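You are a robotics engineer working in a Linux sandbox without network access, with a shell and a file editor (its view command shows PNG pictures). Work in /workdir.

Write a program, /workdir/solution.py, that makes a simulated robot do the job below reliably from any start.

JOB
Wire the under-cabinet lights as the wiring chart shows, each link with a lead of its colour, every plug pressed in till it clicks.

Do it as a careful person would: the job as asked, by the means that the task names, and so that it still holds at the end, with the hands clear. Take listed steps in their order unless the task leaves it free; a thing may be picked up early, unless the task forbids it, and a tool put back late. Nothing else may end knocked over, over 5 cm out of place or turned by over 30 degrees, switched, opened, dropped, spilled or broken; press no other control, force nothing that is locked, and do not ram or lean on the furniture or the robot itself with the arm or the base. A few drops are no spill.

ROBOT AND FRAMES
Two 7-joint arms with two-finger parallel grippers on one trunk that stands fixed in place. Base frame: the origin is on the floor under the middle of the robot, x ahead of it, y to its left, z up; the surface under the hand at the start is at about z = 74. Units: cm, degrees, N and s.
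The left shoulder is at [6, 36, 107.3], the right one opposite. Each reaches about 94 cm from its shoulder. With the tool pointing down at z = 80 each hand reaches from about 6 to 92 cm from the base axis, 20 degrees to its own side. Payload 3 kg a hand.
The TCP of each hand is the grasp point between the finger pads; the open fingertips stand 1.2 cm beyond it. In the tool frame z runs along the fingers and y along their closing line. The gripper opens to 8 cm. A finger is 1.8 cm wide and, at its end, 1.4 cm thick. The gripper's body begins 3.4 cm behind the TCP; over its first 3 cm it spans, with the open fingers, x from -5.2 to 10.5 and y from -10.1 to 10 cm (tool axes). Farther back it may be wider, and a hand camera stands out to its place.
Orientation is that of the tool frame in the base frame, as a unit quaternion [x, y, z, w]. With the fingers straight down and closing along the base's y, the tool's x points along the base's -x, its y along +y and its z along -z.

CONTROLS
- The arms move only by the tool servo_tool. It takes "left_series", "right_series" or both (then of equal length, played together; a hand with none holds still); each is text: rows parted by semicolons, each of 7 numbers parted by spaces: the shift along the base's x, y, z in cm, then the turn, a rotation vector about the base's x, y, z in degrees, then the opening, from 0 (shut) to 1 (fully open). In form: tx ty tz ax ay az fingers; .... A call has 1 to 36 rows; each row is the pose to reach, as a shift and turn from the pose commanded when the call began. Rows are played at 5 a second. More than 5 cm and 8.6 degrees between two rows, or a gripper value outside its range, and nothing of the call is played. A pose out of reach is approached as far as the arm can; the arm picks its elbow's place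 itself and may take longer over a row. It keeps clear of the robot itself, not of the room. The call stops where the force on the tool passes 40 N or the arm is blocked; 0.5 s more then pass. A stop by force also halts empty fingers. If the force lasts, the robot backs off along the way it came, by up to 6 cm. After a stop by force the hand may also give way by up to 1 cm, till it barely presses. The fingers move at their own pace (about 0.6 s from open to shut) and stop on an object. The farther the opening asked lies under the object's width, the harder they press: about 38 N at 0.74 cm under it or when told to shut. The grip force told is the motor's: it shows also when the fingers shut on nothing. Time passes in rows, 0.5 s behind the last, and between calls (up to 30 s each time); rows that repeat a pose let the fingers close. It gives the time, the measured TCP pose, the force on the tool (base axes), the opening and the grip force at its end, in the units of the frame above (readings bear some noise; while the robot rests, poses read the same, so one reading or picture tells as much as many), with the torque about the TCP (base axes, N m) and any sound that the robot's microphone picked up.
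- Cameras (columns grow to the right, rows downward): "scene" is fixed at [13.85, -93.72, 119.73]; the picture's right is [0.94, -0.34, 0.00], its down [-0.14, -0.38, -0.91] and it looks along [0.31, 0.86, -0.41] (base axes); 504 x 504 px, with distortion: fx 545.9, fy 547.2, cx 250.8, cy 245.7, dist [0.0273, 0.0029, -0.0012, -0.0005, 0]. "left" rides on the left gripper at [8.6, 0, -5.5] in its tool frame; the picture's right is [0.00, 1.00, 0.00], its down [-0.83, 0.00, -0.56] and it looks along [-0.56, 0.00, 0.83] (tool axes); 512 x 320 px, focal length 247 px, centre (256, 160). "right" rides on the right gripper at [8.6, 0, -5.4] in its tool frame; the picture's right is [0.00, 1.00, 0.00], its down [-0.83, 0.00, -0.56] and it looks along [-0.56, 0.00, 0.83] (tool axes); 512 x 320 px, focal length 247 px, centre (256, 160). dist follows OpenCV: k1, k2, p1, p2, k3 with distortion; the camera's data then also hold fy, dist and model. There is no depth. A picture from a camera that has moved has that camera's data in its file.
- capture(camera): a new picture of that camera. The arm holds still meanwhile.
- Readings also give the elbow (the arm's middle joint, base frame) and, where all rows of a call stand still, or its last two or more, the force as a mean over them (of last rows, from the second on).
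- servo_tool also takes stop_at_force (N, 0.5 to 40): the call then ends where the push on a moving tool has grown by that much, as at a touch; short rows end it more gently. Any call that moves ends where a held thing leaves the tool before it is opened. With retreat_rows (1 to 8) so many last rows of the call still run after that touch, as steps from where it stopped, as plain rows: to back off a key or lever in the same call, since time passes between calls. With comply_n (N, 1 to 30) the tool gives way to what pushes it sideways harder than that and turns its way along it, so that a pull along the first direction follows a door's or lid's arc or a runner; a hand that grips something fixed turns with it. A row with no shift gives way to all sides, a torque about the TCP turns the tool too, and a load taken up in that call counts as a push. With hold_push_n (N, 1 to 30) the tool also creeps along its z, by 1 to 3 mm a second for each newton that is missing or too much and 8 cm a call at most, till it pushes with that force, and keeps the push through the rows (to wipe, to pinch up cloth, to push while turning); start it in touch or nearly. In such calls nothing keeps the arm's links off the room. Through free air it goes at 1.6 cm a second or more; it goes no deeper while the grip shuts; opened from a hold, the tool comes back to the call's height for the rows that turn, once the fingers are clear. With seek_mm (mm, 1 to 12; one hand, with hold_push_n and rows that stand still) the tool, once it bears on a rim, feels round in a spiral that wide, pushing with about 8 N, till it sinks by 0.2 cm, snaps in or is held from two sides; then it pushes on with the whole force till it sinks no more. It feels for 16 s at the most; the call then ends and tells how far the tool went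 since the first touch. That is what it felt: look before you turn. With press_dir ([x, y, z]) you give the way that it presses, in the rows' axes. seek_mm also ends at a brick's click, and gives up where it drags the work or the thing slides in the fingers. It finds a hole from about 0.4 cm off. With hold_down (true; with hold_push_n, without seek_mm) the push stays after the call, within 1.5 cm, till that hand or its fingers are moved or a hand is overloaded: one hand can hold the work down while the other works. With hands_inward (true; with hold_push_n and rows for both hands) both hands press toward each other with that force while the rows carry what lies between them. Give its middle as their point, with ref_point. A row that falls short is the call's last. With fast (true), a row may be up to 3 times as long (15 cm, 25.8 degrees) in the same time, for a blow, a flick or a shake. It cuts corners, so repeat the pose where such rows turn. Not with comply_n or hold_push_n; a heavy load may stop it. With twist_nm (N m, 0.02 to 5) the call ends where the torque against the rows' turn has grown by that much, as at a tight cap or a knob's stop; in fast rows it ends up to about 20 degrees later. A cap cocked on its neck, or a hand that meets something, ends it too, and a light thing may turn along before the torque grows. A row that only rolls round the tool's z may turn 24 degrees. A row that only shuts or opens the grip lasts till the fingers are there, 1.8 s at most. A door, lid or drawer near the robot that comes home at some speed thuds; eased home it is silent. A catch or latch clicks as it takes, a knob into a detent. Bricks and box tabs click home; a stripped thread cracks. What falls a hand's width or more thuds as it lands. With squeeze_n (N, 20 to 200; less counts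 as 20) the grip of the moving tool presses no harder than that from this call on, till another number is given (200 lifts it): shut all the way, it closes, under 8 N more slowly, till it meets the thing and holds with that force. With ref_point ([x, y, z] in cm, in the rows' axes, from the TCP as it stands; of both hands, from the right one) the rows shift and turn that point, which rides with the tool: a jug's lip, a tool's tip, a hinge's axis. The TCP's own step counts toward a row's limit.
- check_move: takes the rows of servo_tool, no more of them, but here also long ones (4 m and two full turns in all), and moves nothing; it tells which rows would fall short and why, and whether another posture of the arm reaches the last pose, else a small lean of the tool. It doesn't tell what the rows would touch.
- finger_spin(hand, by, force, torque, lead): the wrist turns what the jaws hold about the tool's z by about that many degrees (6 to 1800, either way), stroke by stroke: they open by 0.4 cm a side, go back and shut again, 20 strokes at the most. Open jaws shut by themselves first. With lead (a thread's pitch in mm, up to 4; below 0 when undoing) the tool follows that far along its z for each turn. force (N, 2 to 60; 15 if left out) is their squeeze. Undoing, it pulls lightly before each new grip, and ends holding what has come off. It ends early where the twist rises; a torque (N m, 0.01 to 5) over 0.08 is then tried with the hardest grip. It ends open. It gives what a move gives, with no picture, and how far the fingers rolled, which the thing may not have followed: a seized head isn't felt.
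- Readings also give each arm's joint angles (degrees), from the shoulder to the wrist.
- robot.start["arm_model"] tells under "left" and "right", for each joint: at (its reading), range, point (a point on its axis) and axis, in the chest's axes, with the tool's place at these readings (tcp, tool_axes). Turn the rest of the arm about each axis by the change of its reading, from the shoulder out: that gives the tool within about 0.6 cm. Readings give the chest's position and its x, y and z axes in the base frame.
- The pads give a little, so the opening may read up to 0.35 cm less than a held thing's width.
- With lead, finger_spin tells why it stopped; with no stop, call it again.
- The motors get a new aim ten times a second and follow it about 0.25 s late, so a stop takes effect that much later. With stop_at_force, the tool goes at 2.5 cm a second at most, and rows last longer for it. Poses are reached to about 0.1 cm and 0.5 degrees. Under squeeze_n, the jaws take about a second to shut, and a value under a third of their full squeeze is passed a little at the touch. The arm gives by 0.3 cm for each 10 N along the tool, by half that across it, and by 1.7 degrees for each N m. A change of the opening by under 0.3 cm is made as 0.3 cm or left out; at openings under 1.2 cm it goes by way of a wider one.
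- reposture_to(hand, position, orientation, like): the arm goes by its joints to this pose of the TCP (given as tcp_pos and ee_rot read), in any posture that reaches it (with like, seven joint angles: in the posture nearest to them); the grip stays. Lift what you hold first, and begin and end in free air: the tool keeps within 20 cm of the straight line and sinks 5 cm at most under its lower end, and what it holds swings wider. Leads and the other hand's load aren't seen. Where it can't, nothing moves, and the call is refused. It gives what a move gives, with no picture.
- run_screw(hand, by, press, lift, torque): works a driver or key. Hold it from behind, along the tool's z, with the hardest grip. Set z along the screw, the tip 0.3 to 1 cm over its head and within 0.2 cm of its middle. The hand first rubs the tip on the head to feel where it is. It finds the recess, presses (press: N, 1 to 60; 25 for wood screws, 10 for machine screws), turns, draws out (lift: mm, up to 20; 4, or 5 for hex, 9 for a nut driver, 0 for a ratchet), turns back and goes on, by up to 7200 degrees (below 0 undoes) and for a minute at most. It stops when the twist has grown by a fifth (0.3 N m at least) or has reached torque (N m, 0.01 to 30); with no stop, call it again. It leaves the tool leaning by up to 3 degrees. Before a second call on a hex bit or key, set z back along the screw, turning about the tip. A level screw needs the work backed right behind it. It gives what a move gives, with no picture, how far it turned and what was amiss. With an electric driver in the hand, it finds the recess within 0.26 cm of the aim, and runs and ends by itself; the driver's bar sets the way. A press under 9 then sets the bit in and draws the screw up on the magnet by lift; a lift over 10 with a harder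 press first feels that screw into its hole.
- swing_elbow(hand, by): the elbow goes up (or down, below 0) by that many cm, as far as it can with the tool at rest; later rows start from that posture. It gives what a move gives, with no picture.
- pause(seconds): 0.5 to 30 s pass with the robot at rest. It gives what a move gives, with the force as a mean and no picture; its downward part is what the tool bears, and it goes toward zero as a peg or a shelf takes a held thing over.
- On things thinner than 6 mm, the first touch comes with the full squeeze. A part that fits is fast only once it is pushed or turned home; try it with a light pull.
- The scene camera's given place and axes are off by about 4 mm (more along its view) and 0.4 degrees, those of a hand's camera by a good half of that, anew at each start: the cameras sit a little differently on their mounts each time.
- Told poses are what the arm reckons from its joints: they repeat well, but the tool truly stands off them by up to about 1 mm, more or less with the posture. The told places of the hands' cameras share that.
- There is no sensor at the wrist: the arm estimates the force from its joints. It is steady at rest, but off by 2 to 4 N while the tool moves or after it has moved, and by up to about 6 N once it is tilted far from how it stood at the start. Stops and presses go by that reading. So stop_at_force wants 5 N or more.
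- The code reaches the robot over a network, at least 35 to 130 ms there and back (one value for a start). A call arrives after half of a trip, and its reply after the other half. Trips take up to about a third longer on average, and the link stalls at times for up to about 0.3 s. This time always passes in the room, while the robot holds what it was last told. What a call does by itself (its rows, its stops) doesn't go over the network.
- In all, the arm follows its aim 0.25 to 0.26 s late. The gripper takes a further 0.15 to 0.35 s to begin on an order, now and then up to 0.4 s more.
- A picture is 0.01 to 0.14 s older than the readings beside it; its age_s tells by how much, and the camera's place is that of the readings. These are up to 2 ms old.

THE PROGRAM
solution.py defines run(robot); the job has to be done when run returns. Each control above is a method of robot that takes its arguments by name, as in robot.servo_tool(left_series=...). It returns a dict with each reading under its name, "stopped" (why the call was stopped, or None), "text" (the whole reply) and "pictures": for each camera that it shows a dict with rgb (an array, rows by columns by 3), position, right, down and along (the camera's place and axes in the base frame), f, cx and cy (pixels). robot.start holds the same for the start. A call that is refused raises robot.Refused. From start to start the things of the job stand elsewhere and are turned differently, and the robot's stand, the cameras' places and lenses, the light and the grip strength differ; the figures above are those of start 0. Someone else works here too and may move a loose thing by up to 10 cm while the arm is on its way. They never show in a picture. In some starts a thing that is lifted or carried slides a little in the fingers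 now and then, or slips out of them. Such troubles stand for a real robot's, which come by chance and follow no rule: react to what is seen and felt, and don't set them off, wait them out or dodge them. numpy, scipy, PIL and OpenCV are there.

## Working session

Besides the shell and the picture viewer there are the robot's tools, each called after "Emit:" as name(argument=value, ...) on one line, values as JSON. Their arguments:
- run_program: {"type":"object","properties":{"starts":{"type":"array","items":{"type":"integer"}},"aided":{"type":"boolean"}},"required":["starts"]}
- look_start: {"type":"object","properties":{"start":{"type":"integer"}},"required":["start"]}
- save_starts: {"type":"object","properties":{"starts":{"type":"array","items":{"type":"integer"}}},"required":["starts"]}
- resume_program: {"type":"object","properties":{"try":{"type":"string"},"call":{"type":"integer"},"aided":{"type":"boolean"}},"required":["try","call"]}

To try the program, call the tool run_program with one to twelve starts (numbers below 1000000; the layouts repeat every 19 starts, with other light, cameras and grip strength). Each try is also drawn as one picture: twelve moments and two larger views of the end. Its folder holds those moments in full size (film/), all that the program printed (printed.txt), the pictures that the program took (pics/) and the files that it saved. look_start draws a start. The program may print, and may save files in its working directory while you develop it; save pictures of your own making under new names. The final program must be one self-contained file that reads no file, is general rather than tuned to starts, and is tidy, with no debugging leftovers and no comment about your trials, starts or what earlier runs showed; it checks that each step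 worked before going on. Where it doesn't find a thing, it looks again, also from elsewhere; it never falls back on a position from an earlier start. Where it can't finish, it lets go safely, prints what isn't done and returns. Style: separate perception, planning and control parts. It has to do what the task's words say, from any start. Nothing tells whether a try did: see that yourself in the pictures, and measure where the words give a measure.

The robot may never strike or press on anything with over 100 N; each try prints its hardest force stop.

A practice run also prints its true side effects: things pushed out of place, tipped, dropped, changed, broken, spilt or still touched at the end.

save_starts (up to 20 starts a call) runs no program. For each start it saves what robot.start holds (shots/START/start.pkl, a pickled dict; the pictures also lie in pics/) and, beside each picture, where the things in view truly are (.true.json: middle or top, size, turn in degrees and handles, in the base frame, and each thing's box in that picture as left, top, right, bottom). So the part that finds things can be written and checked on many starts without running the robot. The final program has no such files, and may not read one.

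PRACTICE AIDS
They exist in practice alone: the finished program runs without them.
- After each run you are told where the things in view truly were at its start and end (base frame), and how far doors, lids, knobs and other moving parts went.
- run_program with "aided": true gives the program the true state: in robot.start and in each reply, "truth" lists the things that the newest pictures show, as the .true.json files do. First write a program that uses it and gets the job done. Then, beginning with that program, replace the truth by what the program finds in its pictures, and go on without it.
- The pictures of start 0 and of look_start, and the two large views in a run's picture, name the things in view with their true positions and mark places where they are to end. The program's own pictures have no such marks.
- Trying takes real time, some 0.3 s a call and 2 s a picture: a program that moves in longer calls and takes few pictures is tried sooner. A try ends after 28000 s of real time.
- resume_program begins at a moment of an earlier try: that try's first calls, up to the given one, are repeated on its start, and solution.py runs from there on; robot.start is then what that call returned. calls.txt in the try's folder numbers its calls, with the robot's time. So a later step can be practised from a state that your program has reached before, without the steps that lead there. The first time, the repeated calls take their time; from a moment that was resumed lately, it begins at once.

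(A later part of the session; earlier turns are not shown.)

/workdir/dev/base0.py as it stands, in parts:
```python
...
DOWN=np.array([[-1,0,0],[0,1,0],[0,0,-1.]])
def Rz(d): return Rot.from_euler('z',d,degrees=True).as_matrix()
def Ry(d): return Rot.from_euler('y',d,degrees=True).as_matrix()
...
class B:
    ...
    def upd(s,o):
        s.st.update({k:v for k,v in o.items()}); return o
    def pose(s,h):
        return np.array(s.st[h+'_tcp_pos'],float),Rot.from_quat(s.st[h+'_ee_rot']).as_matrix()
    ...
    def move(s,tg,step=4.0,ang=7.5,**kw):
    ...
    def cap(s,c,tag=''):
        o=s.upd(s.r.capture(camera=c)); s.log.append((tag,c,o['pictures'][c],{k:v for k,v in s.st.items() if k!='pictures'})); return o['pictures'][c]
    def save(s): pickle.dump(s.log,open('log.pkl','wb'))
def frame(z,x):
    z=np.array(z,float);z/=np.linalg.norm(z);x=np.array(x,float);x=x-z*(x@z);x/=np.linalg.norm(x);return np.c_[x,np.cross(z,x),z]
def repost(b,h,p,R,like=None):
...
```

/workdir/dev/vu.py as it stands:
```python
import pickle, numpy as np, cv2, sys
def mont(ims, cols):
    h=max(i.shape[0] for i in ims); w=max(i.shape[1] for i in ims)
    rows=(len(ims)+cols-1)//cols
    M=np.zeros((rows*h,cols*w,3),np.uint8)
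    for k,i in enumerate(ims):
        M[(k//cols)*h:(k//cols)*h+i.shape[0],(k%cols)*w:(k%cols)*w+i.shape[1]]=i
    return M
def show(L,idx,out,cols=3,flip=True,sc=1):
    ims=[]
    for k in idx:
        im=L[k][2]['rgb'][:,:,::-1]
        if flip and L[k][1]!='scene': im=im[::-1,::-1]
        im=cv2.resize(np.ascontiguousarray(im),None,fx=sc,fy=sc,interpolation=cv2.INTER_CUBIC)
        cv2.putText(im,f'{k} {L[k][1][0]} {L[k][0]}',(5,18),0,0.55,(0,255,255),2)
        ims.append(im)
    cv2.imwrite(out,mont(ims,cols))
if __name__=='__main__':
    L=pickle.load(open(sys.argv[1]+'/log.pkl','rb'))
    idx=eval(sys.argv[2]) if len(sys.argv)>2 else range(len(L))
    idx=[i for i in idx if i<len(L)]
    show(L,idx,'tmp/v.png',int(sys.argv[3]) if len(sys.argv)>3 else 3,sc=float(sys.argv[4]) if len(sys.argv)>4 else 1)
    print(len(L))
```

View /workdir/tmp/v1.png

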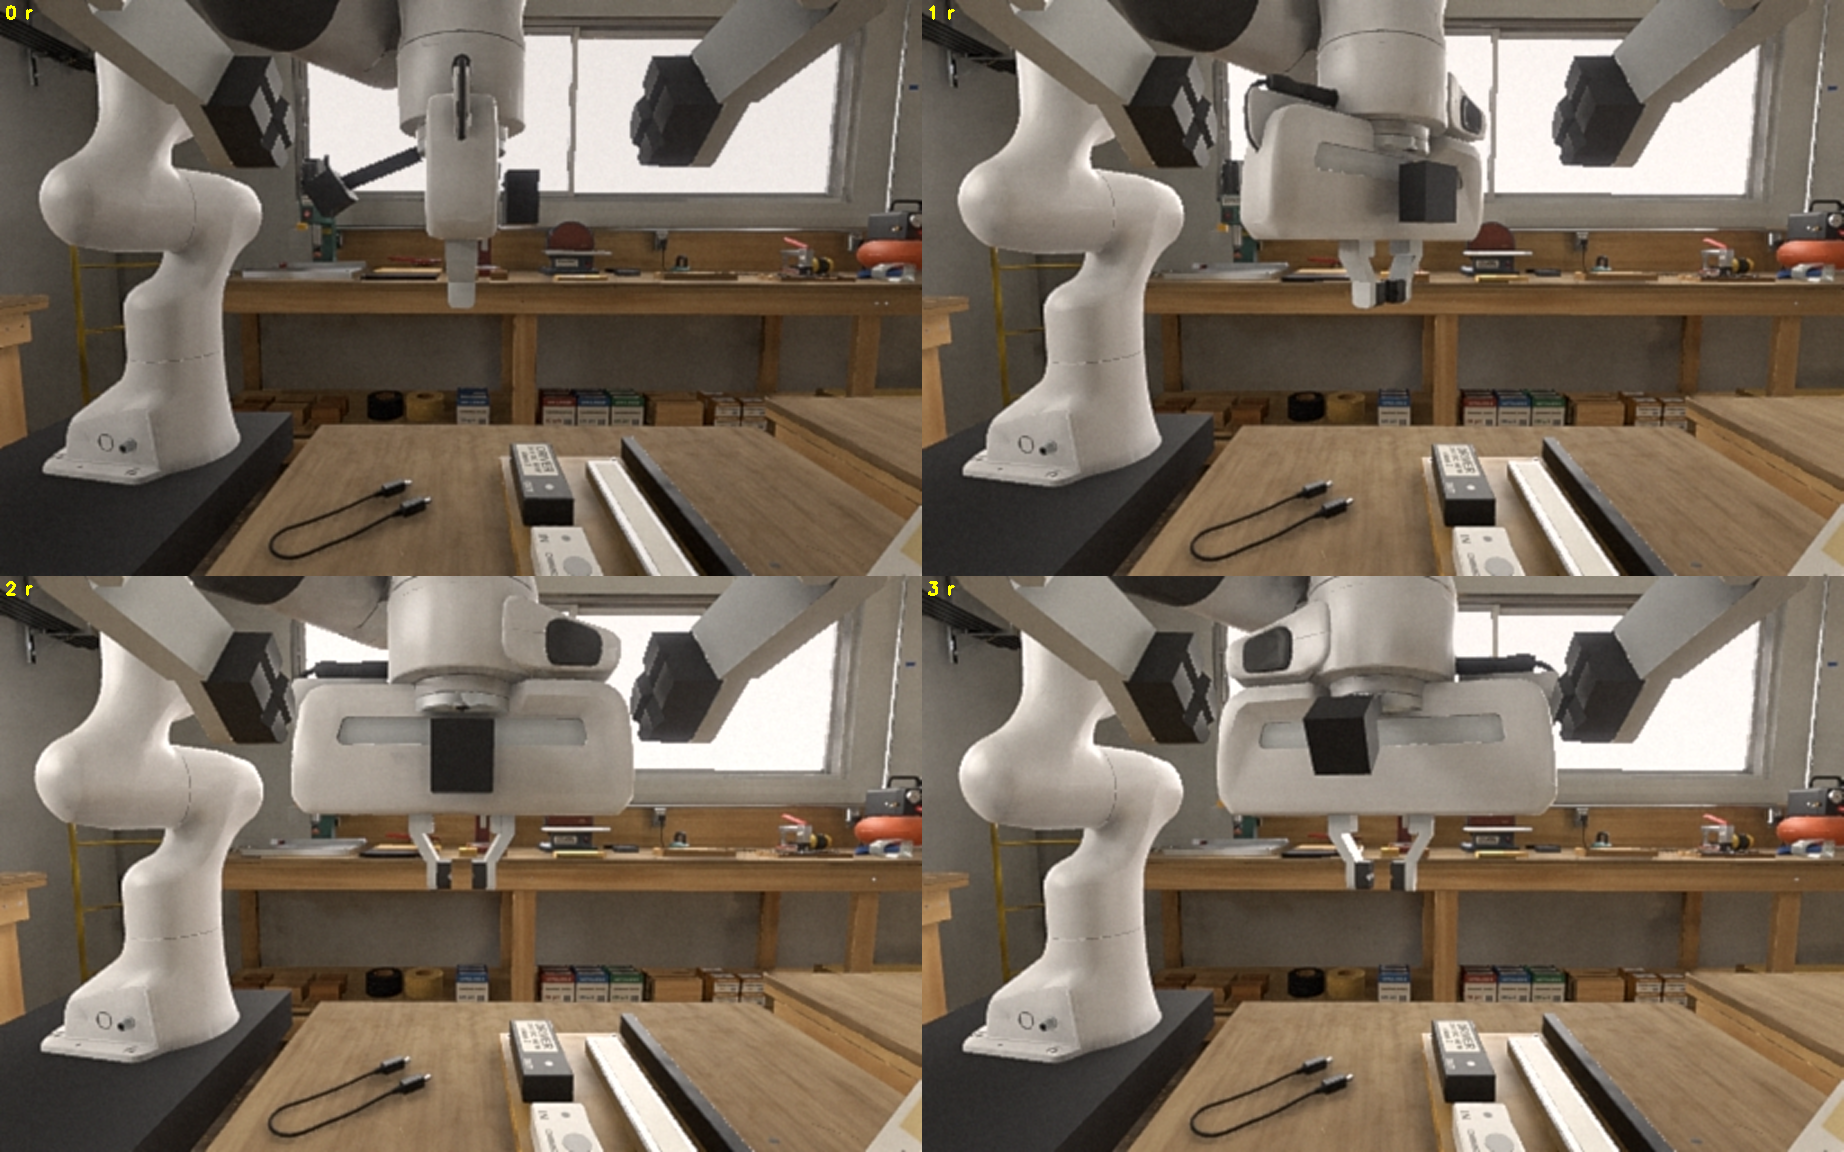

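View /workdir/tmp/v.png

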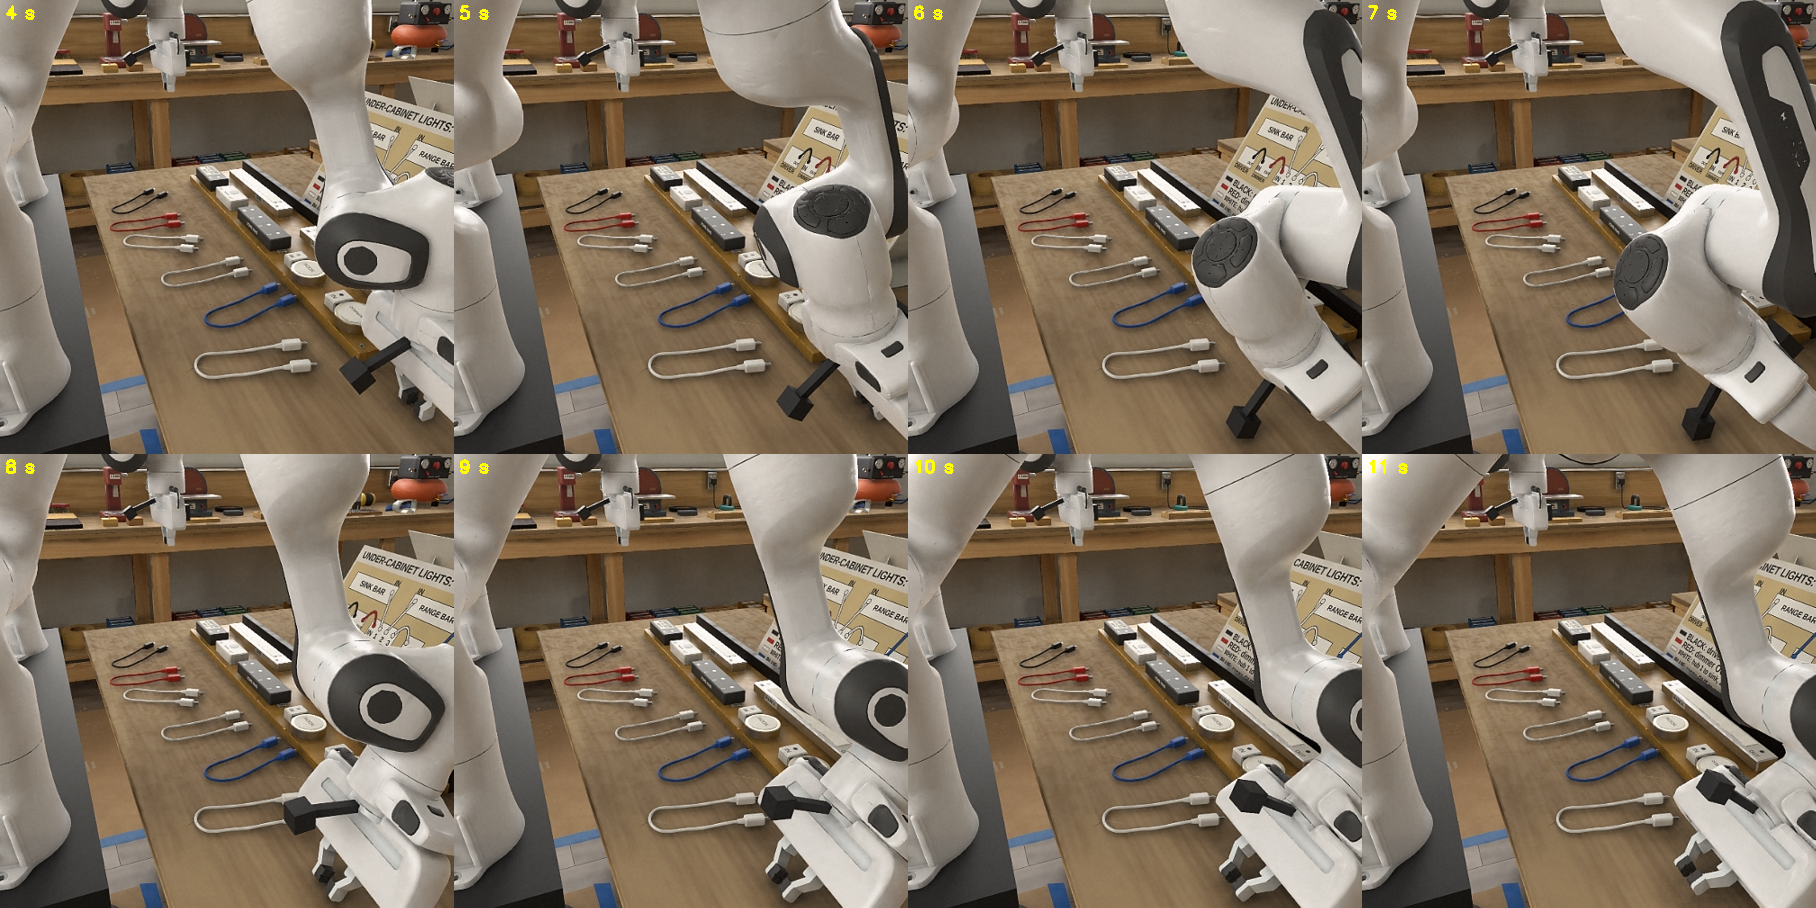

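```bash
cd /workdir; grep -B1 -E "camlow tilt" runs/003_start0/printed.txt; sed -n 1,45p runs/003_start0/printed.txt | cut -c1-170; cat runs/003_start0/calls.txt | head -30
```

```text
    right [ 52.01 -58.02  75.22] err [ 0.01 -0.02  1.22] 0.11 F [-0.3, -0.7, 0.3] w 1.29 q [-16.5, 31.0, -7.2, 132.4, 12.2, 17.2, -34.3]
camlow tilt 0 [52.01, -58.02, 75.22] [-0.3, -0.7, 0.3] [0.14, -0.1, 0.13]
--
    right [ 51.93 -58.04  75.46] err [-0.07 -0.04  1.46] 0.3 F [0.1, -1.0, 0.6] w 1.26 q [-49.8, 36.4, 31.1, 132.8, 68.3, -9.5, -96.4]
camlow tilt 20 [51.93, -58.04, 75.46] [0.1, -1.0, 0.6] [-0.03, 0.02, 0.13]
--
    right [ 51.97 -58.03  75.51] err [-0.03 -0.03  1.51] 0.5 F [0.5, -1.8, 1.0] w 1.29 q [-29.9, 31.3, 5.7, 127.9, 132.8, 15.6, -156.3]
camlow tilt 35 [51.97, -58.03, 75.51] [0.5, -1.8, 1.0] [0.02, 0.06, 0.29]
--
    right [ 51.98 -58.03  77.24] err [-0.02 -0.03  3.24] 0.4 F [1.5, -3.6, -0.4] w 1.29 q [-34.5, 27.8, 6.7, 133.1, 139.4, 27.0, -165.7]
camlow tilt 45 [51.98, -58.03, 77.24] [1.5, -3.6, -0.4] [-0.07, 0.08, 0.39]
move 6 rows stopped None t 1.8 pics []
    left [44.97  8.   99.93] err [-0.03  0.   -0.07] 0.26 F [0.2, -0.6, 0.0] w 1.29 q [25.3, -6.5, 10.4, 137.5, 1.5, 48.6, 34.6]
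    right [ 45.01 -29.95 103.97] err [ 0.01  0.05 -0.03] 0.0 F [0.6, -0.2, 0.9] w 8.01 q [4.4, -24.8, 4.3, 148.9, 2.1, 55.8, 7.1]
move 14 rows stopped None t 5.1 pics []
    right [ 44.99 -14.06 106.07] err [-0.01 -0.06  0.07] 0.3 F [2.1, -1.7, -2.9] w 8.01 q [56.4, -26.2, -38.1, 150.6, 48.5, 42.8, -105.8]
move 6 rows stopped None t 6.9 pics []
    left [44.97  7.96 99.97] err [-0.03 -0.04 -0.03] 0.27 F [-1.3, -0.5, 0.0] w 1.29 q [27.4, -6.2, 8.3, 137.1, 1.0, 49.1, -9.9]
move 7 rows stopped None t 8.9 pics []
    left [ 45.05   4.06 100.04] err [0.05 0.06 0.04] 0.2 F [-0.6, 1.1, 0.0] w 1.29 q [30.3, -2.3, 8.9, 132.4, 0.7, 49.9, -51.3]
move 23 rows stopped None t 14.1 pics []
    left [44.94  4.03 99.98] err [-0.06  0.03 -0.02] 0.49 F [1.0, -0.5, -0.1] w 1.29 q [25.7, -2.5, 13.6, 132.8, 0.9, 49.4, 119.1]
move 14 rows stopped None t 17.5 pics []
    left [ 45.    29.89 100.02] err [ 0.   -0.11  0.02] 0.26 F [-0.3, -0.9, 0.1] w 1.29 q [19.8, -21.5, -11.2, 152.2, -5.2, 49.0, 12.7]
    right [ 44.96 -29.99 103.96] err [-0.04  0.01 -0.04] 0.34 F [-0.9, -0.1, 0.7] w 8.01 q [4.0, -25.0, 4.6, 149.1, 2.5, 55.6, 6.9]
move 9 rows stopped None t 19.9 pics []
    right [ 52.02 -58.05  88.03] err [ 0.02 -0.05  0.03] 0.36 F [-1.5, 0.3, 0.1] w 1.29 q [-12.0, 12.2, -13.3, 135.2, 4.9, 33.3, -29.1]
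move 2 rows stopped None t 20.8 pics []
    right [ 51.99 -57.9   82.01] err [-0.01  0.1   0.01] 0.26 F [0.5, -0.4, 1.0] w 1.29 q [-13.4, 20.6, -11.0, 135.1, 8.8, 24.8, -31.7]
move 27 rows stopped stopped in row 25 (right hand): the force on the tool changed by as much as was asked; the commanded pose now lies on the row's line, as far along as
    right [ 52.01 -58.02  75.22] err [ 0.01 -0.02  1.22] 0.11 F [-0.3, -0.7, 0.3] w 1.29 q [-16.5, 31.0, -7.2, 132.4, 12.2, 17.2, -34.3]
camlow tilt 0 [52.01, -58.02, 75.22] [-0.3, -0.7, 0.3] [0.14, -0.1, 0.13]
move 4 rows stopped None t 27.8 pics []
    right [ 51.99 -58.01  87.95] err [-0.01 -0.01 -0.05] 0.36 F [-0.3, -0.7, -0.4] w 1.29 q [-12.7, 12.1, -12.5, 135.4, 5.3, 33.0, -29.5]
move 3 rows stopped None t 29.2 pics []
    right [ 52.05 -58.05  88.09] err [ 0.05 -0.05  0.09] 0.27 F [-0.3, -1.7, 0.1] w 1.29 q [-24.4, 10.0, 2.5, 143.9, 42.0, 10.0, -62.7]
move 2 rows stopped None t 30.3 pics []
    right [ 51.97 -57.93  81.89] err [-0.03  0.07 -0.11] 0.23 F [0.5, -0.9, -1.6] w 1.29 q [-33.2, 21.0, 13.8, 139.5, 59.6, 2.6, -80.1]
move 27 rows stopped stopped in row 24 (right hand): the force on the tool changed by as much as was asked; the commanded pose now lies on the row's line, as far along as
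    right [ 51.93 -58.04  75.46] err [-0.07 -0.04  1.46] 0.3 F [0.1, -1.0, 0.6] w 1.26 q [-49.8, 36.4, 31.1, 132.8, 68.3, -9.5, -96.4]
camlow tilt 20 [51.93, -58.04, 75.46] [0.1, -1.0, 0.6] [-0.03, 0.02, 0.13]
move 4 rows stopped None t 37.1 pics []
    right [ 52.06 -57.99  87.97] err [ 0.06  0.01 -0.03] 0.17 F [0.3, -2.7, -1.9] w 1.29 q [-24.3, 10.1, 2.5, 143.7, 43.3, 10.3, -63.7]
move 2 rows stopped None t 38.2 pics []
    right [ 52.01 -58.03  88.06] err [ 0.01 -0.03  0.06] 0.31 F [1.7, -2.9, 0.3] w 1.29 q [-37.7, 11.8, 17.1, 138.1, 105.1, 9.1, -124.5]
move 2 rows stopped None t 39.3 pics []
    right [ 52.05 -57.93  81.9 ] err [ 0.05  0.07 -0.1 ] 0.33 F [1.1, -1.3, -0.1] w 1.29 q [-33.9, 21.6, 11.6, 132.6, 121.9, 10.9, -143.8]
move 27 rows stopped stopped in row 24 (right hand): the force on the tool changed by as much as was asked; the commanded pose now lies on the row's line, as far along as
    right [ 51.97 -58.03  75.51] err [-0.03 -0.03  1.51] 0.5 F [0.5, -1.8, 1.0] w 1.29 q [-29.9, 31.3, 5.7, 127.9, 132.8, 15.6, -156.3]
camlow tilt 35 [51.97, -58.03, 75.51] [0.5, -1.8, 1.0] [0.02, 0.06, 0.29]
move 4 rows stopped None t 46.1 pics []
    right [ 51.94 -58.03  87.99] err [-0.06 -0.03 -0.01] 0.26 F [0.8, -2.2, -1.4] w 1.29 q [-35.1, 11.5, 14.2, 138.4, 104.2, 10.1, -123.8]
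move 2 rows stopped None t 47.1 pics []
    right [ 52.1  -57.91  87.98] err [ 0.1   0.09 -0.02] 0.41 F [0.4, -2.4, -1.5] w 1.29 q [-35.3, 10.8, 10.4, 139.2, 125.6, 20.1, -147.0]
move 2 rows stopped None t 48.0 pics []
    right [ 51.99 -58.09  82.05] err [-0.01 -0.09  0.05] 0.27 F [0.6, -2.9, -0.2] w 1.29 q [-36.8, 20.3, 10.0, 135.9, 134.8, 23.1, -159.5]
1 1.8 s servo_tool
2 5.1 s servo_tool
3 5.1 s capture
4 6.9 s servo_tool
5 7.0 s capture
6 8.9 s servo_tool
7 9.0 s capture
8 14.1 s servo_tool
9 14.2 s capture
10 17.5 s servo_tool
11 19.9 s servo_tool
12 20.8 s servo_tool
13 26.4 s servo_tool
14 26.4 s capture
15 27.8 s servo_tool
16 29.2 s servo_tool
17 30.3 s servo_tool
18 35.7 s servo_tool
19 35.7 s capture
20 37.1 s servo_tool
21 38.2 s servo_tool
22 39.3 s servo_tool
23 44.7 s servo_tool
24 44.8 s capture
25 46.1 s servo_tool
26 47.1 s servo_tool
27 48.0 s servo_tool
28 52.2 s servo_tool
29 52.2 s capture
30 53.4 s servo_tool
```

```bash
cd /workdir; cat dev/base0.py > solution.py; cat >> solution.py <<'E'
def pickR(a,theta):
    a=np.array([a[0],a[1],0.]);a/=np.linalg.norm(a);t=np.radians(theta)
    return frame(a*np.sin(t)-np.array([0,0,1])*np.cos(t),a)
def insR(yaw,phi):
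    return Rz(yaw)@Ry(-phi)@DOWN
def tr(o,name=None):
    for t in o.get('truth',[]):
        if name is None or name in t['name']: print('   T',{k:v for k,v in t.items() if k not in('size',)})
def run(robot):
    b=B(robot)
    h='right'
    # observer
    b.move({'left':([50,14,90],Rz(-90)@Ry(-25)@DOWN)})
    P=np.array([43.9,-21.3,74.65]); a=np.array([np.cos(np.radians(-1)),np.sin(np.radians(-1)),0])
    R=pickR(a,50)
    G=P-0.35*a; G[2]=75.58
    repost(b,h,G+[0,0,10],R)
    b.move({h:(G+[0,0,3],R,0.3)})
    b.cap(h,'pre'); b.cap('scene'); b.cap('left')
    o=b.move({h:(G,R)},step=0.5,stop_at_force=8)
    b.cap(h,'down')
    o=b.move({h:(G,R,0)}); print(o['text'])
    b.cap(h,'shut')
    b.move({h:(G+[0,0,5],R)})
    b.cap(h,'up5'); b.cap('scene'); b.cap('left')
    b.move({h:(G+[0,0,14],R)})
    b.cap(h,'up14'); b.cap('scene'); b.cap('left'); tr(b.st,'white')
    p,R0=b.pose(h)
    for s in(1,-1):
        rv=R0[:,2]*s*179
        print(robot.check_move(**{h+'_series':';'.join('0 0 0 %f %f %f 0'%tuple(rv*k/6) for k in range(1,7))})['text'])
    b.save()
E
```

```text
(no output)
```

Emit:
run_program(starts=[0], aided=true)

```text
start 0: the program ran to its end; ended at 14 s after 20 calls; force stops 0; side effects: ul white3 lead b is still touched; picture: runs/004_start0/film.png
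truly, at the start (base frame, cm): black link lead middle [31.7, 18.5, 74.3]; black barrel plug middle [37.2, 25.3, 74.6], turned -54.0 degrees; black barrel plug middle [39.8, 21.6, 74.6], turned -54.0 degrees; red link lead middle [30.0, 6.7, 74.3]; red barrel plug middle [38.6, 7.8, 74.6], turned -97.0 degrees; red barrel plug middle [38.1, 3.4, 74.6], turned -97.0 degrees; white link lead middle [31.4, -2.5, 74.3]; white barrel plug middle [39.8, -5.0, 74.6], turned -121.0 degrees; white barrel plug middle [37.5, -8.8, 74.6], turned -121.0 degrees; white link lead middle [35.5, -18.9, 74.3]; white barrel plug middle [44.0, -16.8, 74.6], turned -91.0 degrees; white barrel plug middle [43.9, -21.3, 74.6], turned -91.0 degrees; white link lead middle [34.2, -43.2, 74.3]; white barrel plug middle [43.0, -42.8, 74.6], turned -102.0 degrees; white barrel plug middle [42.0, -47.2, 74.6], turned -102.0 degrees; blue link lead middle [38.9, -32.1, 74.3]
truly, at the end (base frame, cm): black link lead middle [31.7, 18.5, 74.3]; black barrel plug middle [37.2, 25.3, 74.6], turned -54.0 degrees; black barrel plug middle [39.8, 21.6, 74.6], turned -54.0 degrees; red link lead middle [30.0, 6.7, 74.3]; red barrel plug middle [38.6, 7.8, 74.6], turned -97.0 degrees; red barrel plug middle [38.1, 3.4, 74.6], turned -97.0 degrees; white link lead middle [31.4, -2.5, 74.3]; white barrel plug middle [39.8, -5.0, 74.6], turned -121.0 degrees; white barrel plug middle [37.5, -8.8, 74.6], turned -121.0 degrees; white link lead middle [36.4, -19.4, 82.6]; white barrel plug middle [44.1, -16.3, 75.5], turned -50.0 degrees; white barrel plug middle [44.0, -21.4, 88.7], turned -91.0 degrees; white link lead middle [34.2, -43.2, 74.3]; white barrel plug middle [43.0, -42.8, 74.6], turned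 -102.0 degrees; white barrel plug middle [42.0, -47.2, 74.6], turned -102.0 degrees; blue link lead middle [38.9, -32.1, 74.3]
.691, -0.152, 0.154]
left_contact_force: [-1.3, 1.0, 1.0]
left_wrist_torque: [-0.09, -0.12, 0.06]
left_gripper_width: 8.01
left_finger_force: 0.1
left_joint angles: [2.0, 6.1, 21.9, 142.3, 45.6, 29.3, -106.2]
left_elbow: [16.91, 32.6, 137.9]
right_tcp_pos: [43.53, -21.35, 75.59]
right_ee_rot: [0.906, -0.006, 0.423, 0.003]
right_contact_force: [0.7, -2.2, -1.3]
right_wrist_torque: [-0.12, 0.13, 0.3]
right_gripper_width: 1.26
right_finger_force: 38.1
right_joint angles: [22.5, 22.6, 4.5, 153.4, -149.5, 47.4, -4.7]
right_elbow: [24.01, -27.78, 133.3]
right joints allow a turn about the tool's z of: [180.0, -260.0]
chest position: [-0.01, 0.0, 107.29]
chest axes: [[1.0, 0.0, 0.0], [0.0, 1.0, 0.0], [0.0, 0.0, 1.0]]
move 2 rows stopped None t 12.9 pics []
    right [ 43.48 -21.22  80.57] err [-0.07  0.07 -0.01] 0.2 F [0.9, -3.8, 0.5] w 1.26 q [22.3, 12.0, 4.2, 156.5, -145.7, 40.6, -9.5]
move 3 rows stopped None t 14.2 pics []
    right [ 43.63 -21.3   89.55] err [ 0.08 -0.01 -0.03] 0.23 F [1.8, -3.3, -1.0] w 1.23 q [20.5, -6.6, 2.6, 159.9, -137.5, 27.1, -23.3]
   T {'name': 'white link lead', 'centre': [31.4, -2.5, 74.3], 'corners': [[37.9, -3.8, 74.6], [28.2, 1.5, 74.2], [26.5, -1.7, 74.2], [35.6, -7.7, 74.6]], 'top_z': 74.7}
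   T {'name': 'white barrel plug', 'centre': [39.8, -5.0, 74.6], 'yaw': -121.0, 'tilt': 90, 'foot_top_z': [74.0, 75.3]}
   T {'name': 'white barrel plug', 'centre': [37.5, -8.8, 74.6], 'yaw': -121.0, 'tilt': 90, 'foot_top_z': [74.0, 75.3]}
   T {'name': 'white link lead', 'centre': [36.3, -19.4, 82.6], 'corners': [[41.8, -21.4, 88.7], [42.2, -16.5, 76.5], [32.1, -18.6, 80.8], [32.2, -21.1, 83.6]], 'top_z': 88.7}
   T {'name': 'white barrel plug', 'centre': [44.1, -16.3, 75.5], 'yaw': -50.0, 'tilt': 62, 'foot_top_z': [73.6, 77.4]}
   T {'name': 'white barrel plug', 'centre': [44.0, -21.4, 88.7], 'yaw': -91.0, 'tilt': 90, 'foot_top_z': [88.0, 89.4]}
   T {'name': 'white link lead', 'centre': [34.2, -43.2, 74.3], 'corners': [[40.8, -42.4, 74.6], [29.9, -40.4, 74.2], [29.4, -44.0, 74.2], [39.9, -46.8, 74.6]], 'top_z': 74.7}
   T {'name': 'white barrel plug', 'centre': [43.0, -42.8, 74.6], 'yaw': -102.0, 'tilt': 90, 'foot_top_z': [74.0, 75.3]}
   T {'name': 'white barrel plug', 'centre': [42.0, -47.2, 74.6], 'yaw': -102.0, 'tilt': 90, 'foot_top_z': [74.0, 75.3]}
right hand would fall short: row 6 (row 6: the arm would meet the robot's body; short by 0.0 cm and 5.0 degrees; another posture of the arm reaches the last pose)
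every row is in reach
```

```bash
cd /workdir; cat runs/004_start0/printed.txt | cut -c1-330; python3 dev/vu.py runs/004_start0 "range(12)" 4 1
```

```text
move 13 rows stopped None t 3.2 pics []
    left [50.   14.01 89.98] err [ 0.    0.01 -0.02] 0.3 F [-0.4, 0.8, 1.2] w 8.01 q [1.9, 6.2, 21.9, 142.3, 45.8, 29.2, -106.6]
repost right None [43.56, -21.28, 85.56] [16.5, 1.5, 8.2, 158.7, -142.5, 33.0, -15.8] 7.3
move 2 rows stopped None t 8.7 pics []
    right [ 43.53 -21.31  78.57] err [-0.02 -0.02 -0.01] 0.22 F [0.4, -2.8, 0.4] w 2.38 q [22.4, 16.2, 4.2, 155.3, -147.9, 42.9, -7.2]
move 6 rows stopped None t 10.6 pics []
    right [ 43.6  -21.26  75.63] err [0.05 0.03 0.05] 0.29 F [0.3, -2.9, 0.1] w 2.38 q [22.6, 22.6, 4.6, 153.2, -148.7, 47.4, -4.9]
move 1 rows stopped None t 11.9 pics []
    right [ 43.53 -21.35  75.59] err [-0.02 -0.06  0.01] 0.24 F [0.7, -2.2, -1.3] w 1.26 q [22.5, 22.6, 4.5, 153.4, -149.5, 47.4, -4.7]
time_s: 11.9
left_tcp_pos: [50.0, 14.02, 90.0]
left_ee_rot: [0.69, 0.691, -0.152, 0.154]
left_contact_force: [-1.3, 1.0, 1.0]
left_wrist_torque: [-0.09, -0.12, 0.06]
left_gripper_width: 8.01
left_finger_force: 0.1
left_joint angles: [2.0, 6.1, 21.9, 142.3, 45.6, 29.3, -106.2]
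left_elbow: [16.91, 32.6, 137.9]
right_tcp_pos: [43.53, -21.35, 75.59]
right_ee_rot: [0.906, -0.006, 0.423, 0.003]
right_contact_force: [0.7, -2.2, -1.3]
right_wrist_torque: [-0.12, 0.13, 0.3]
right_gripper_width: 1.26
right_finger_force: 38.1
right_joint angles: [22.5, 22.6, 4.5, 153.4, -149.5, 47.4, -4.7]
right_elbow: [24.01, -27.78, 133.3]
right joints allow a turn about the tool's z of: [180.0, -260.0]
chest position: [-0.01, 0.0, 107.29]
chest axes: [[1.0, 0.0, 0.0], [0.0, 1.0, 0.0], [0.0, 0.0, 1.0]]
move 2 rows stopped None t 12.9 pics []
    right [ 43.48 -21.22  80.57] err [-0.07  0.07 -0.01] 0.2 F [0.9, -3.8, 0.5] w 1.26 q [22.3, 12.0, 4.2, 156.5, -145.7, 40.6, -9.5]
move 3 rows stopped None t 14.2 pics []
    right [ 43.63 -21.3   89.55] err [ 0.08 -0.01 -0.03] 0.23 F [1.8, -3.3, -1.0] w 1.23 q [20.5, -6.6, 2.6, 159.9, -137.5, 27.1, -23.3]
   T {'name': 'white link lead', 'centre': [31.4, -2.5, 74.3], 'corners': [[37.9, -3.8, 74.6], [28.2, 1.5, 74.2], [26.5, -1.7, 74.2], [35.6, -7.7, 74.6]], 'top_z': 74.7}
   T {'name': 'white barrel plug', 'centre': [39.8, -5.0, 74.6], 'yaw': -121.0, 'tilt': 90, 'foot_top_z': [74.0, 75.3]}
   T {'name': 'white barrel plug', 'centre': [37.5, -8.8, 74.6], 'yaw': -121.0, 'tilt': 90, 'foot_top_z': [74.0, 75.3]}
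   T {'name': 'white link lead', 'centre': [36.3, -19.4, 82.6], 'corners': [[41.8, -21.4, 88.7], [42.2, -16.5, 76.5], [32.1, -18.6, 80.8], [32.2, -21.1, 83.6]], 'top_z': 88.7}
   T {'name': 'white barrel plug', 'centre': [44.1, -16.3, 75.5], 'yaw': -50.0, 'tilt': 62, 'foot_top_z': [73.6, 77.4]}
   T {'name': 'white barrel plug', 'centre': [44.0, -21.4, 88.7], 'yaw': -91.0, 'tilt': 90, 'foot_top_z': [88.0, 89.4]}
   T {'name': 'white link lead', 'centre': [34.2, -43.2, 74.3], 'corners': [[40.8, -42.4, 74.6], [29.9, -40.4, 74.2], [29.4, -44.0, 74.2], [39.9, -46.8, 74.6]], 'top_z': 74.7}
   T {'name': 'white barrel plug', 'centre': [43.0, -42.8, 74.6], 'yaw': -102.0, 'tilt': 90, 'foot_top_z': [74.0, 75.3]}
   T {'name': 'white barrel plug', 'centre': [42.0, -47.2, 74.6], 'yaw': -102.0, 'tilt': 90, 'foot_top_z': [74.0, 75.3]}
right hand would fall short: row 6 (row 6: the arm would meet the robot's body; short by 0.0 cm and 5.0 degrees; another posture of the arm reaches the last pose)
every row is in reach
11
```

View /workdir/tmp/v.png

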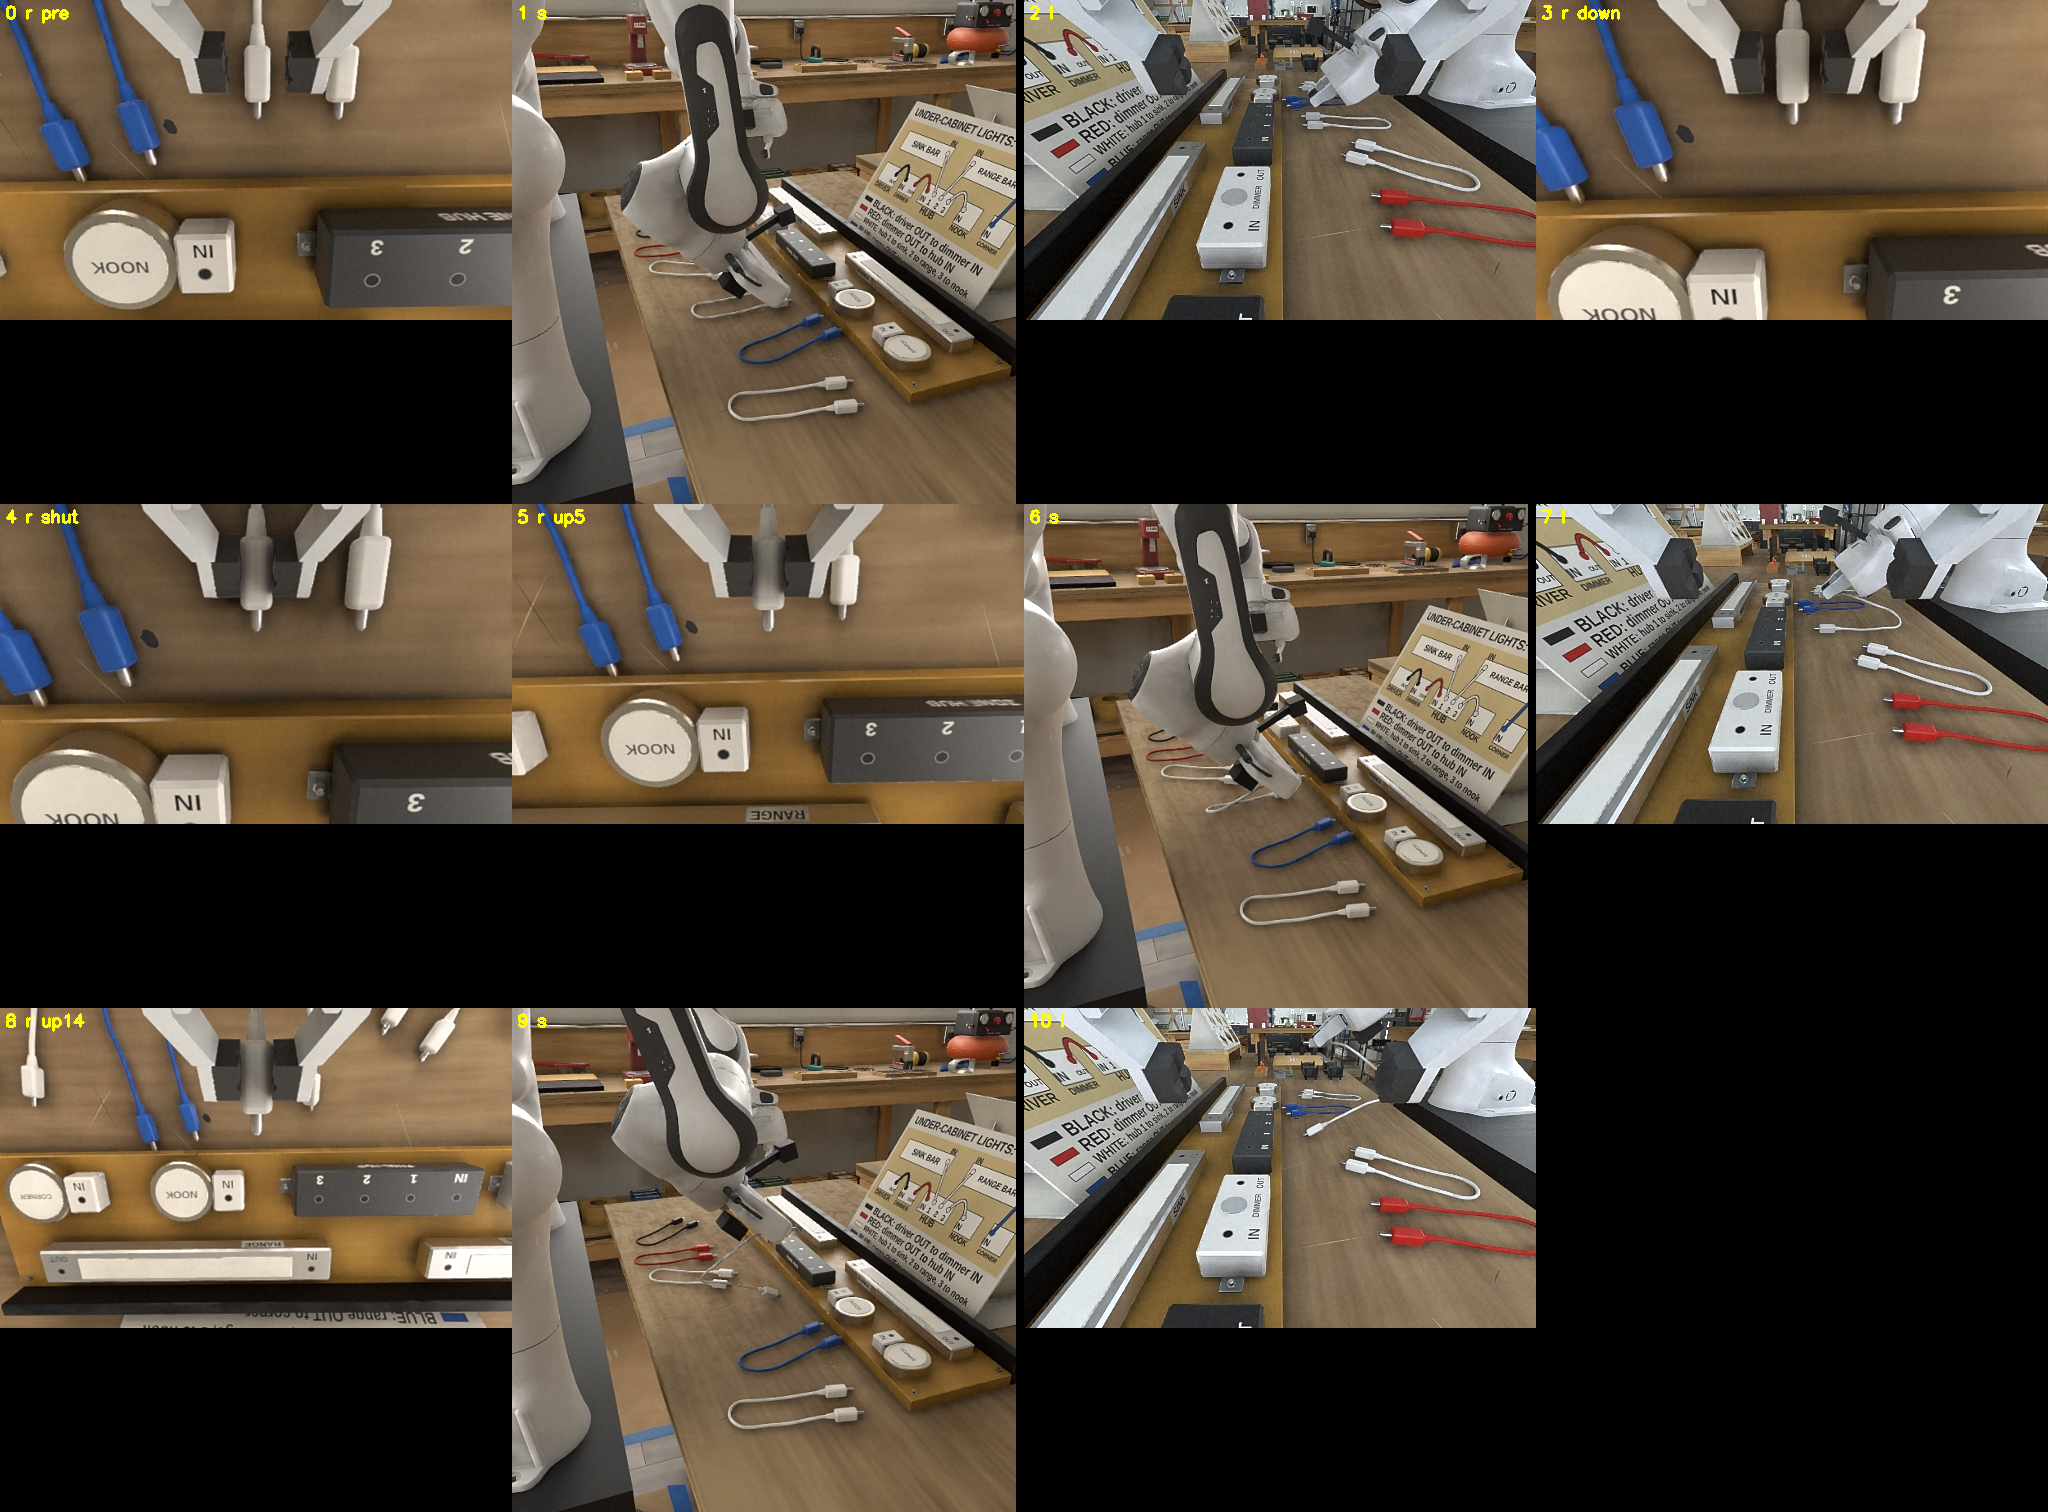

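```bash
cd /workdir; cat >> dev/base0.py <<'E'
def pickR(a,theta):
    a=np.array([a[0],a[1],0.]);a/=np.linalg.norm(a);t=np.radians(theta)
    return frame(a*np.sin(t)-np.array([0,0,1])*np.cos(t),a)
def insR(yaw,phi):
    return Rz(yaw)@Ry(-phi)@DOWN
def tr(o,name=None):
    for t in o.get('truth',[]):
        if name is None or name in t['name']: print('   T',{k:v for k,v in t.items() if k not in('size',)})
def roll(b,h,deg,shift=(0,0,0)):
    p,R0=b.pose(h); n=int(np.ceil(abs(deg)/8)); rv=R0[:,2]*deg; s=np.array(shift,float)
    o=b.upd(b.r.servo_tool(**{h+'_series':';'.join('%f %f %f %f %f %f %f'%(*(s*k/n),*(rv*k/n),b.open[h]) for k in range(1,n+1))}))
    print('roll',o['stopped'],o[h+'_joint angles']); return o
def still(b,h,n=3,**kw):
    o=b.upd(b.r.servo_tool(**{h+'_series':';'.join(['0 0 0 0 0 0 %f'%b.open[h]]*n)},**kw)); return o
def brief(o,h):
    print('\n'.join(l for l in o['text'].split('\n') if not l.startswith(('left' if h=='right' else 'right','chest'))))
E
cat dev/base0.py > solution.py; cat >> solution.py <<'E'
def run(robot):
    b=B(robot)
    h='right'
    b.move({'left':([48,12,92],Rz(-80)@Ry(-35)@DOWN)})
    P=np.array([43.9,-21.3,74.65]); a=np.array([np.cos(np.radians(-1)),np.sin(np.radians(-1)),0])
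    R=pickR(a,50)
    G=P-0.35*a; G[2]=75.58
    repost(b,h,G+[0,0,10],R)
    b.move({h:(G+[0,0,3],R,0.3)})
    o=b.move({h:(G,R)},step=0.5,stop_at_force=8)
    o=b.move({h:(G,R,0)})
    p,R0=b.pose(h); tip=R0.T@(P+2.4*a-p)
    b.move({h:(G+[0,0,16],R)})
    roll(b,h,-170,(2,0,0))
    b.cap(h,'rolled'); b.cap('left')
    S=np.array([53.65,-15.9,78.4]); Ri=insR(0,40)
    b.move({h:(S+[0,0,8]-Ri@tip,Ri)})
    b.move({h:(S+[0,0,0.6]-Ri@tip,Ri)})
    b.cap(h,'above'); b.cap('left'); tr(b.st,'white barrel')
    o=still(b,h,hold_push_n=25,seek_mm=4,press_dir=[0,0,-1]); brief(o,h)
    b.cap(h,'in'); b.cap('left'); tr(b.st,'white barrel')
    b.open[h]=0.32; o=still(b,h); brief(o,h)
    p,R=b.pose(h)
    b.move({h:(p-R[:,2]*3,R)})
    b.cap(h,'rel'); b.cap('left')
    b.move({h:(p+[-12,0,6],R)})
    b.cap(h,'back'); b.cap('left'); b.cap('scene');  tr(b.st,'white')
    b.save()
E
```

```text
(no output)
```

Emit:
run_program(starts=[0], aided=true)

```text
start 0: the program ran to its end; ended at 30 s after 24 calls; force stops 0; side effects: none; picture: runs/005_start0/film.png
truly, at the start (base frame, cm): black link lead middle [31.7, 18.5, 74.3]; black barrel plug middle [37.2, 25.3, 74.6], turned -54.0 degrees; black barrel plug middle [39.8, 21.6, 74.6], turned -54.0 degrees; red link lead middle [30.0, 6.7, 74.3]; red barrel plug middle [38.6, 7.8, 74.6], turned -97.0 degrees; red barrel plug middle [38.1, 3.4, 74.6], turned -97.0 degrees; white link lead middle [31.4, -2.5, 74.3]; white barrel plug middle [39.8, -5.0, 74.6], turned -121.0 degrees; white barrel plug middle [37.5, -8.8, 74.6], turned -121.0 degrees; white link lead middle [35.5, -18.9, 74.3]; white barrel plug middle [44.0, -16.8, 74.6], turned -91.0 degrees; white barrel plug middle [43.9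, -21.3, 74.6], turned -91.0 degrees; white link lead middle [34.2, -43.2, 74.3]; white barrel plug middle [43.0, -42.8, 74.6], turned -102.0 degrees; white barrel plug middle [42.0, -47.2, 74.6], turned -102.0 degrees; blue link lead middle [38.9, -32.1, 74.3]
truly, at the end (base frame, cm): black link lead middle [31.7, 18.5, 74.3]; black barrel plug middle [37.2, 25.3, 74.6], turned -54.0 degrees; red link lead middle [30.0, 6.7, 74.3]; red barrel plug middle [38.6, 7.8, 74.6], turned -97.0 degrees; red barrel plug middle [38.1, 3.4, 74.6], turned -97.0 degrees; white link lead middle [31.4, -2.5, 74.3]; white barrel plug middle [39.8, -5.0, 74.6], turned -121.0 degrees; white barrel plug middle [37.5, -8.8, 74.6], turned -121.0 degrees; white link lead middle [54.3, -21.9, 84.1]; white barrel plug middle [48.8, -21.8, 75.8], turned 101.0 degrees; white barrel plug middle [53.8, -15.8, 79.9], turned 89.0 degrees; white link lead middle [34.2, -43.2, 74.3]; white barrel plug middle [43.0, -42.8, 74.6], turned -102.0 degrees; white barrel plug middle [42.0, -47.2, 74.6], turned -102.0 degrees; blue link lead middle [38.9, -32.1, 74.3]; blue barrel plug middle [46.6, -28.1, 74.6], turned -77.0 degrees
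white barrel plug', 'centre': [48.8, -21.8, 75.8], 'yaw': 101.0, 'tilt': 44, 'foot_top_z': [73.4, 78.1]}
   T {'name': 'white barrel plug', 'centre': [53.8, -15.8, 79.9], 'yaw': 89.0, 'tilt': 3, 'foot_top_z': [77.5, 82.3]}
   T {'name': 'white barrel plug', 'centre': [43.0, -42.8, 74.6], 'yaw': -102.0, 'tilt': 90, 'foot_top_z': [74.0, 75.3]}
   T {'name': 'white barrel plug', 'centre': [42.0, -47.2, 74.6], 'yaw': -102.0, 'tilt': 90, 'foot_top_z': [74.0, 75.3]}
time_s: 27.6
right_tcp_pos: [52.84, -15.76, 80.09]
right_ee_rot: [0.004, 0.936, 0.002, 0.352]
right_contact_force: [1.4, -2.5, 0.7]
right_mean force: [1.5, -2.53, 0.78]
right_wrist_torque: [-0.08, -0.05, 0.4]
right_gripper_width: 2.55
right_finger_force: 0.1
right_joint angles: [-116.3, -31.1, 142.8, 128.9, -151.9, 10.4, -172.2]
right_elbow: [20.2, -18.51, 130.98]
right joints allow a turn about the tool's z of: [310.0, -50.0]
move 1 rows stopped None t 28.3 pics []
    right [ 50.89 -15.77  82.31] err [ 0.03 -0.01 -0.04] 0.16 F [0.4, -2.9, -0.8] w 2.55 q [-109.4, -26.7, 136.7, 133.4, -149.3, 9.6, -175.3]
move 3 rows stopped None t 29.6 pics []
    right [ 40.82 -15.8   86.1 ] err [-0.02 -0.04  0.01] 0.11 F [0.6, -2.3, 0.2] w 2.55 q [-65.7, -10.6, 98.1, 153.9, -129.0, 15.7, -197.4]
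   T {'name': 'white link lead', 'centre': [31.4, -2.5, 74.3], 'corners': [[37.9, -3.8, 74.6], [28.2, 1.5, 74.2], [26.5, -1.7, 74.2], [35.6, -7.7, 74.6]], 'top_z': 74.7}
   T {'name': 'white barrel plug', 'centre': [39.8, -5.0, 74.6], 'yaw': -121.0, 'tilt': 90, 'foot_top_z': [74.0, 75.3]}
   T {'name': 'white barrel plug', 'centre': [37.5, -8.8, 74.6], 'yaw': -121.0, 'tilt': 90, 'foot_top_z': [74.0, 75.3]}
   T {'name': 'white link lead', 'centre': [54.3, -21.9, 84.1], 'corners': [[56.2, -26.0, 85.9], [53.7, -15.8, 82.0], [53.7, -15.8, 82.5], [55.9, -26.0, 84.8]], 'top_z': 88.4}
   T {'name': 'white barrel plug', 'centre': [48.8, -21.8, 75.8], 'yaw': 101.0, 'tilt': 44, 'foot_top_z': [73.4, 78.1]}
   T {'name': 'white barrel plug', 'centre': [53.8, -15.8, 79.9], 'yaw': 89.0, 'tilt': 3, 'foot_top_z': [77.5, 82.3]}
   T {'name': 'white link lead', 'centre': [34.2, -43.2, 74.3], 'corners': [[40.8, -42.4, 74.6], [29.9, -40.4, 74.2], [29.4, -44.0, 74.2], [39.9, -46.8, 74.6]], 'top_z': 74.7}
   T {'name': 'white barrel plug', 'centre': [43.0, -42.8, 74.6], 'yaw': -102.0, 'tilt': 90, 'foot_top_z': [74.0, 75.3]}
   T {'name': 'white barrel plug', 'centre': [42.0, -47.2, 74.6], 'yaw': -102.0, 'tilt': 90, 'foot_top_z': [74.0, 75.3]}
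```

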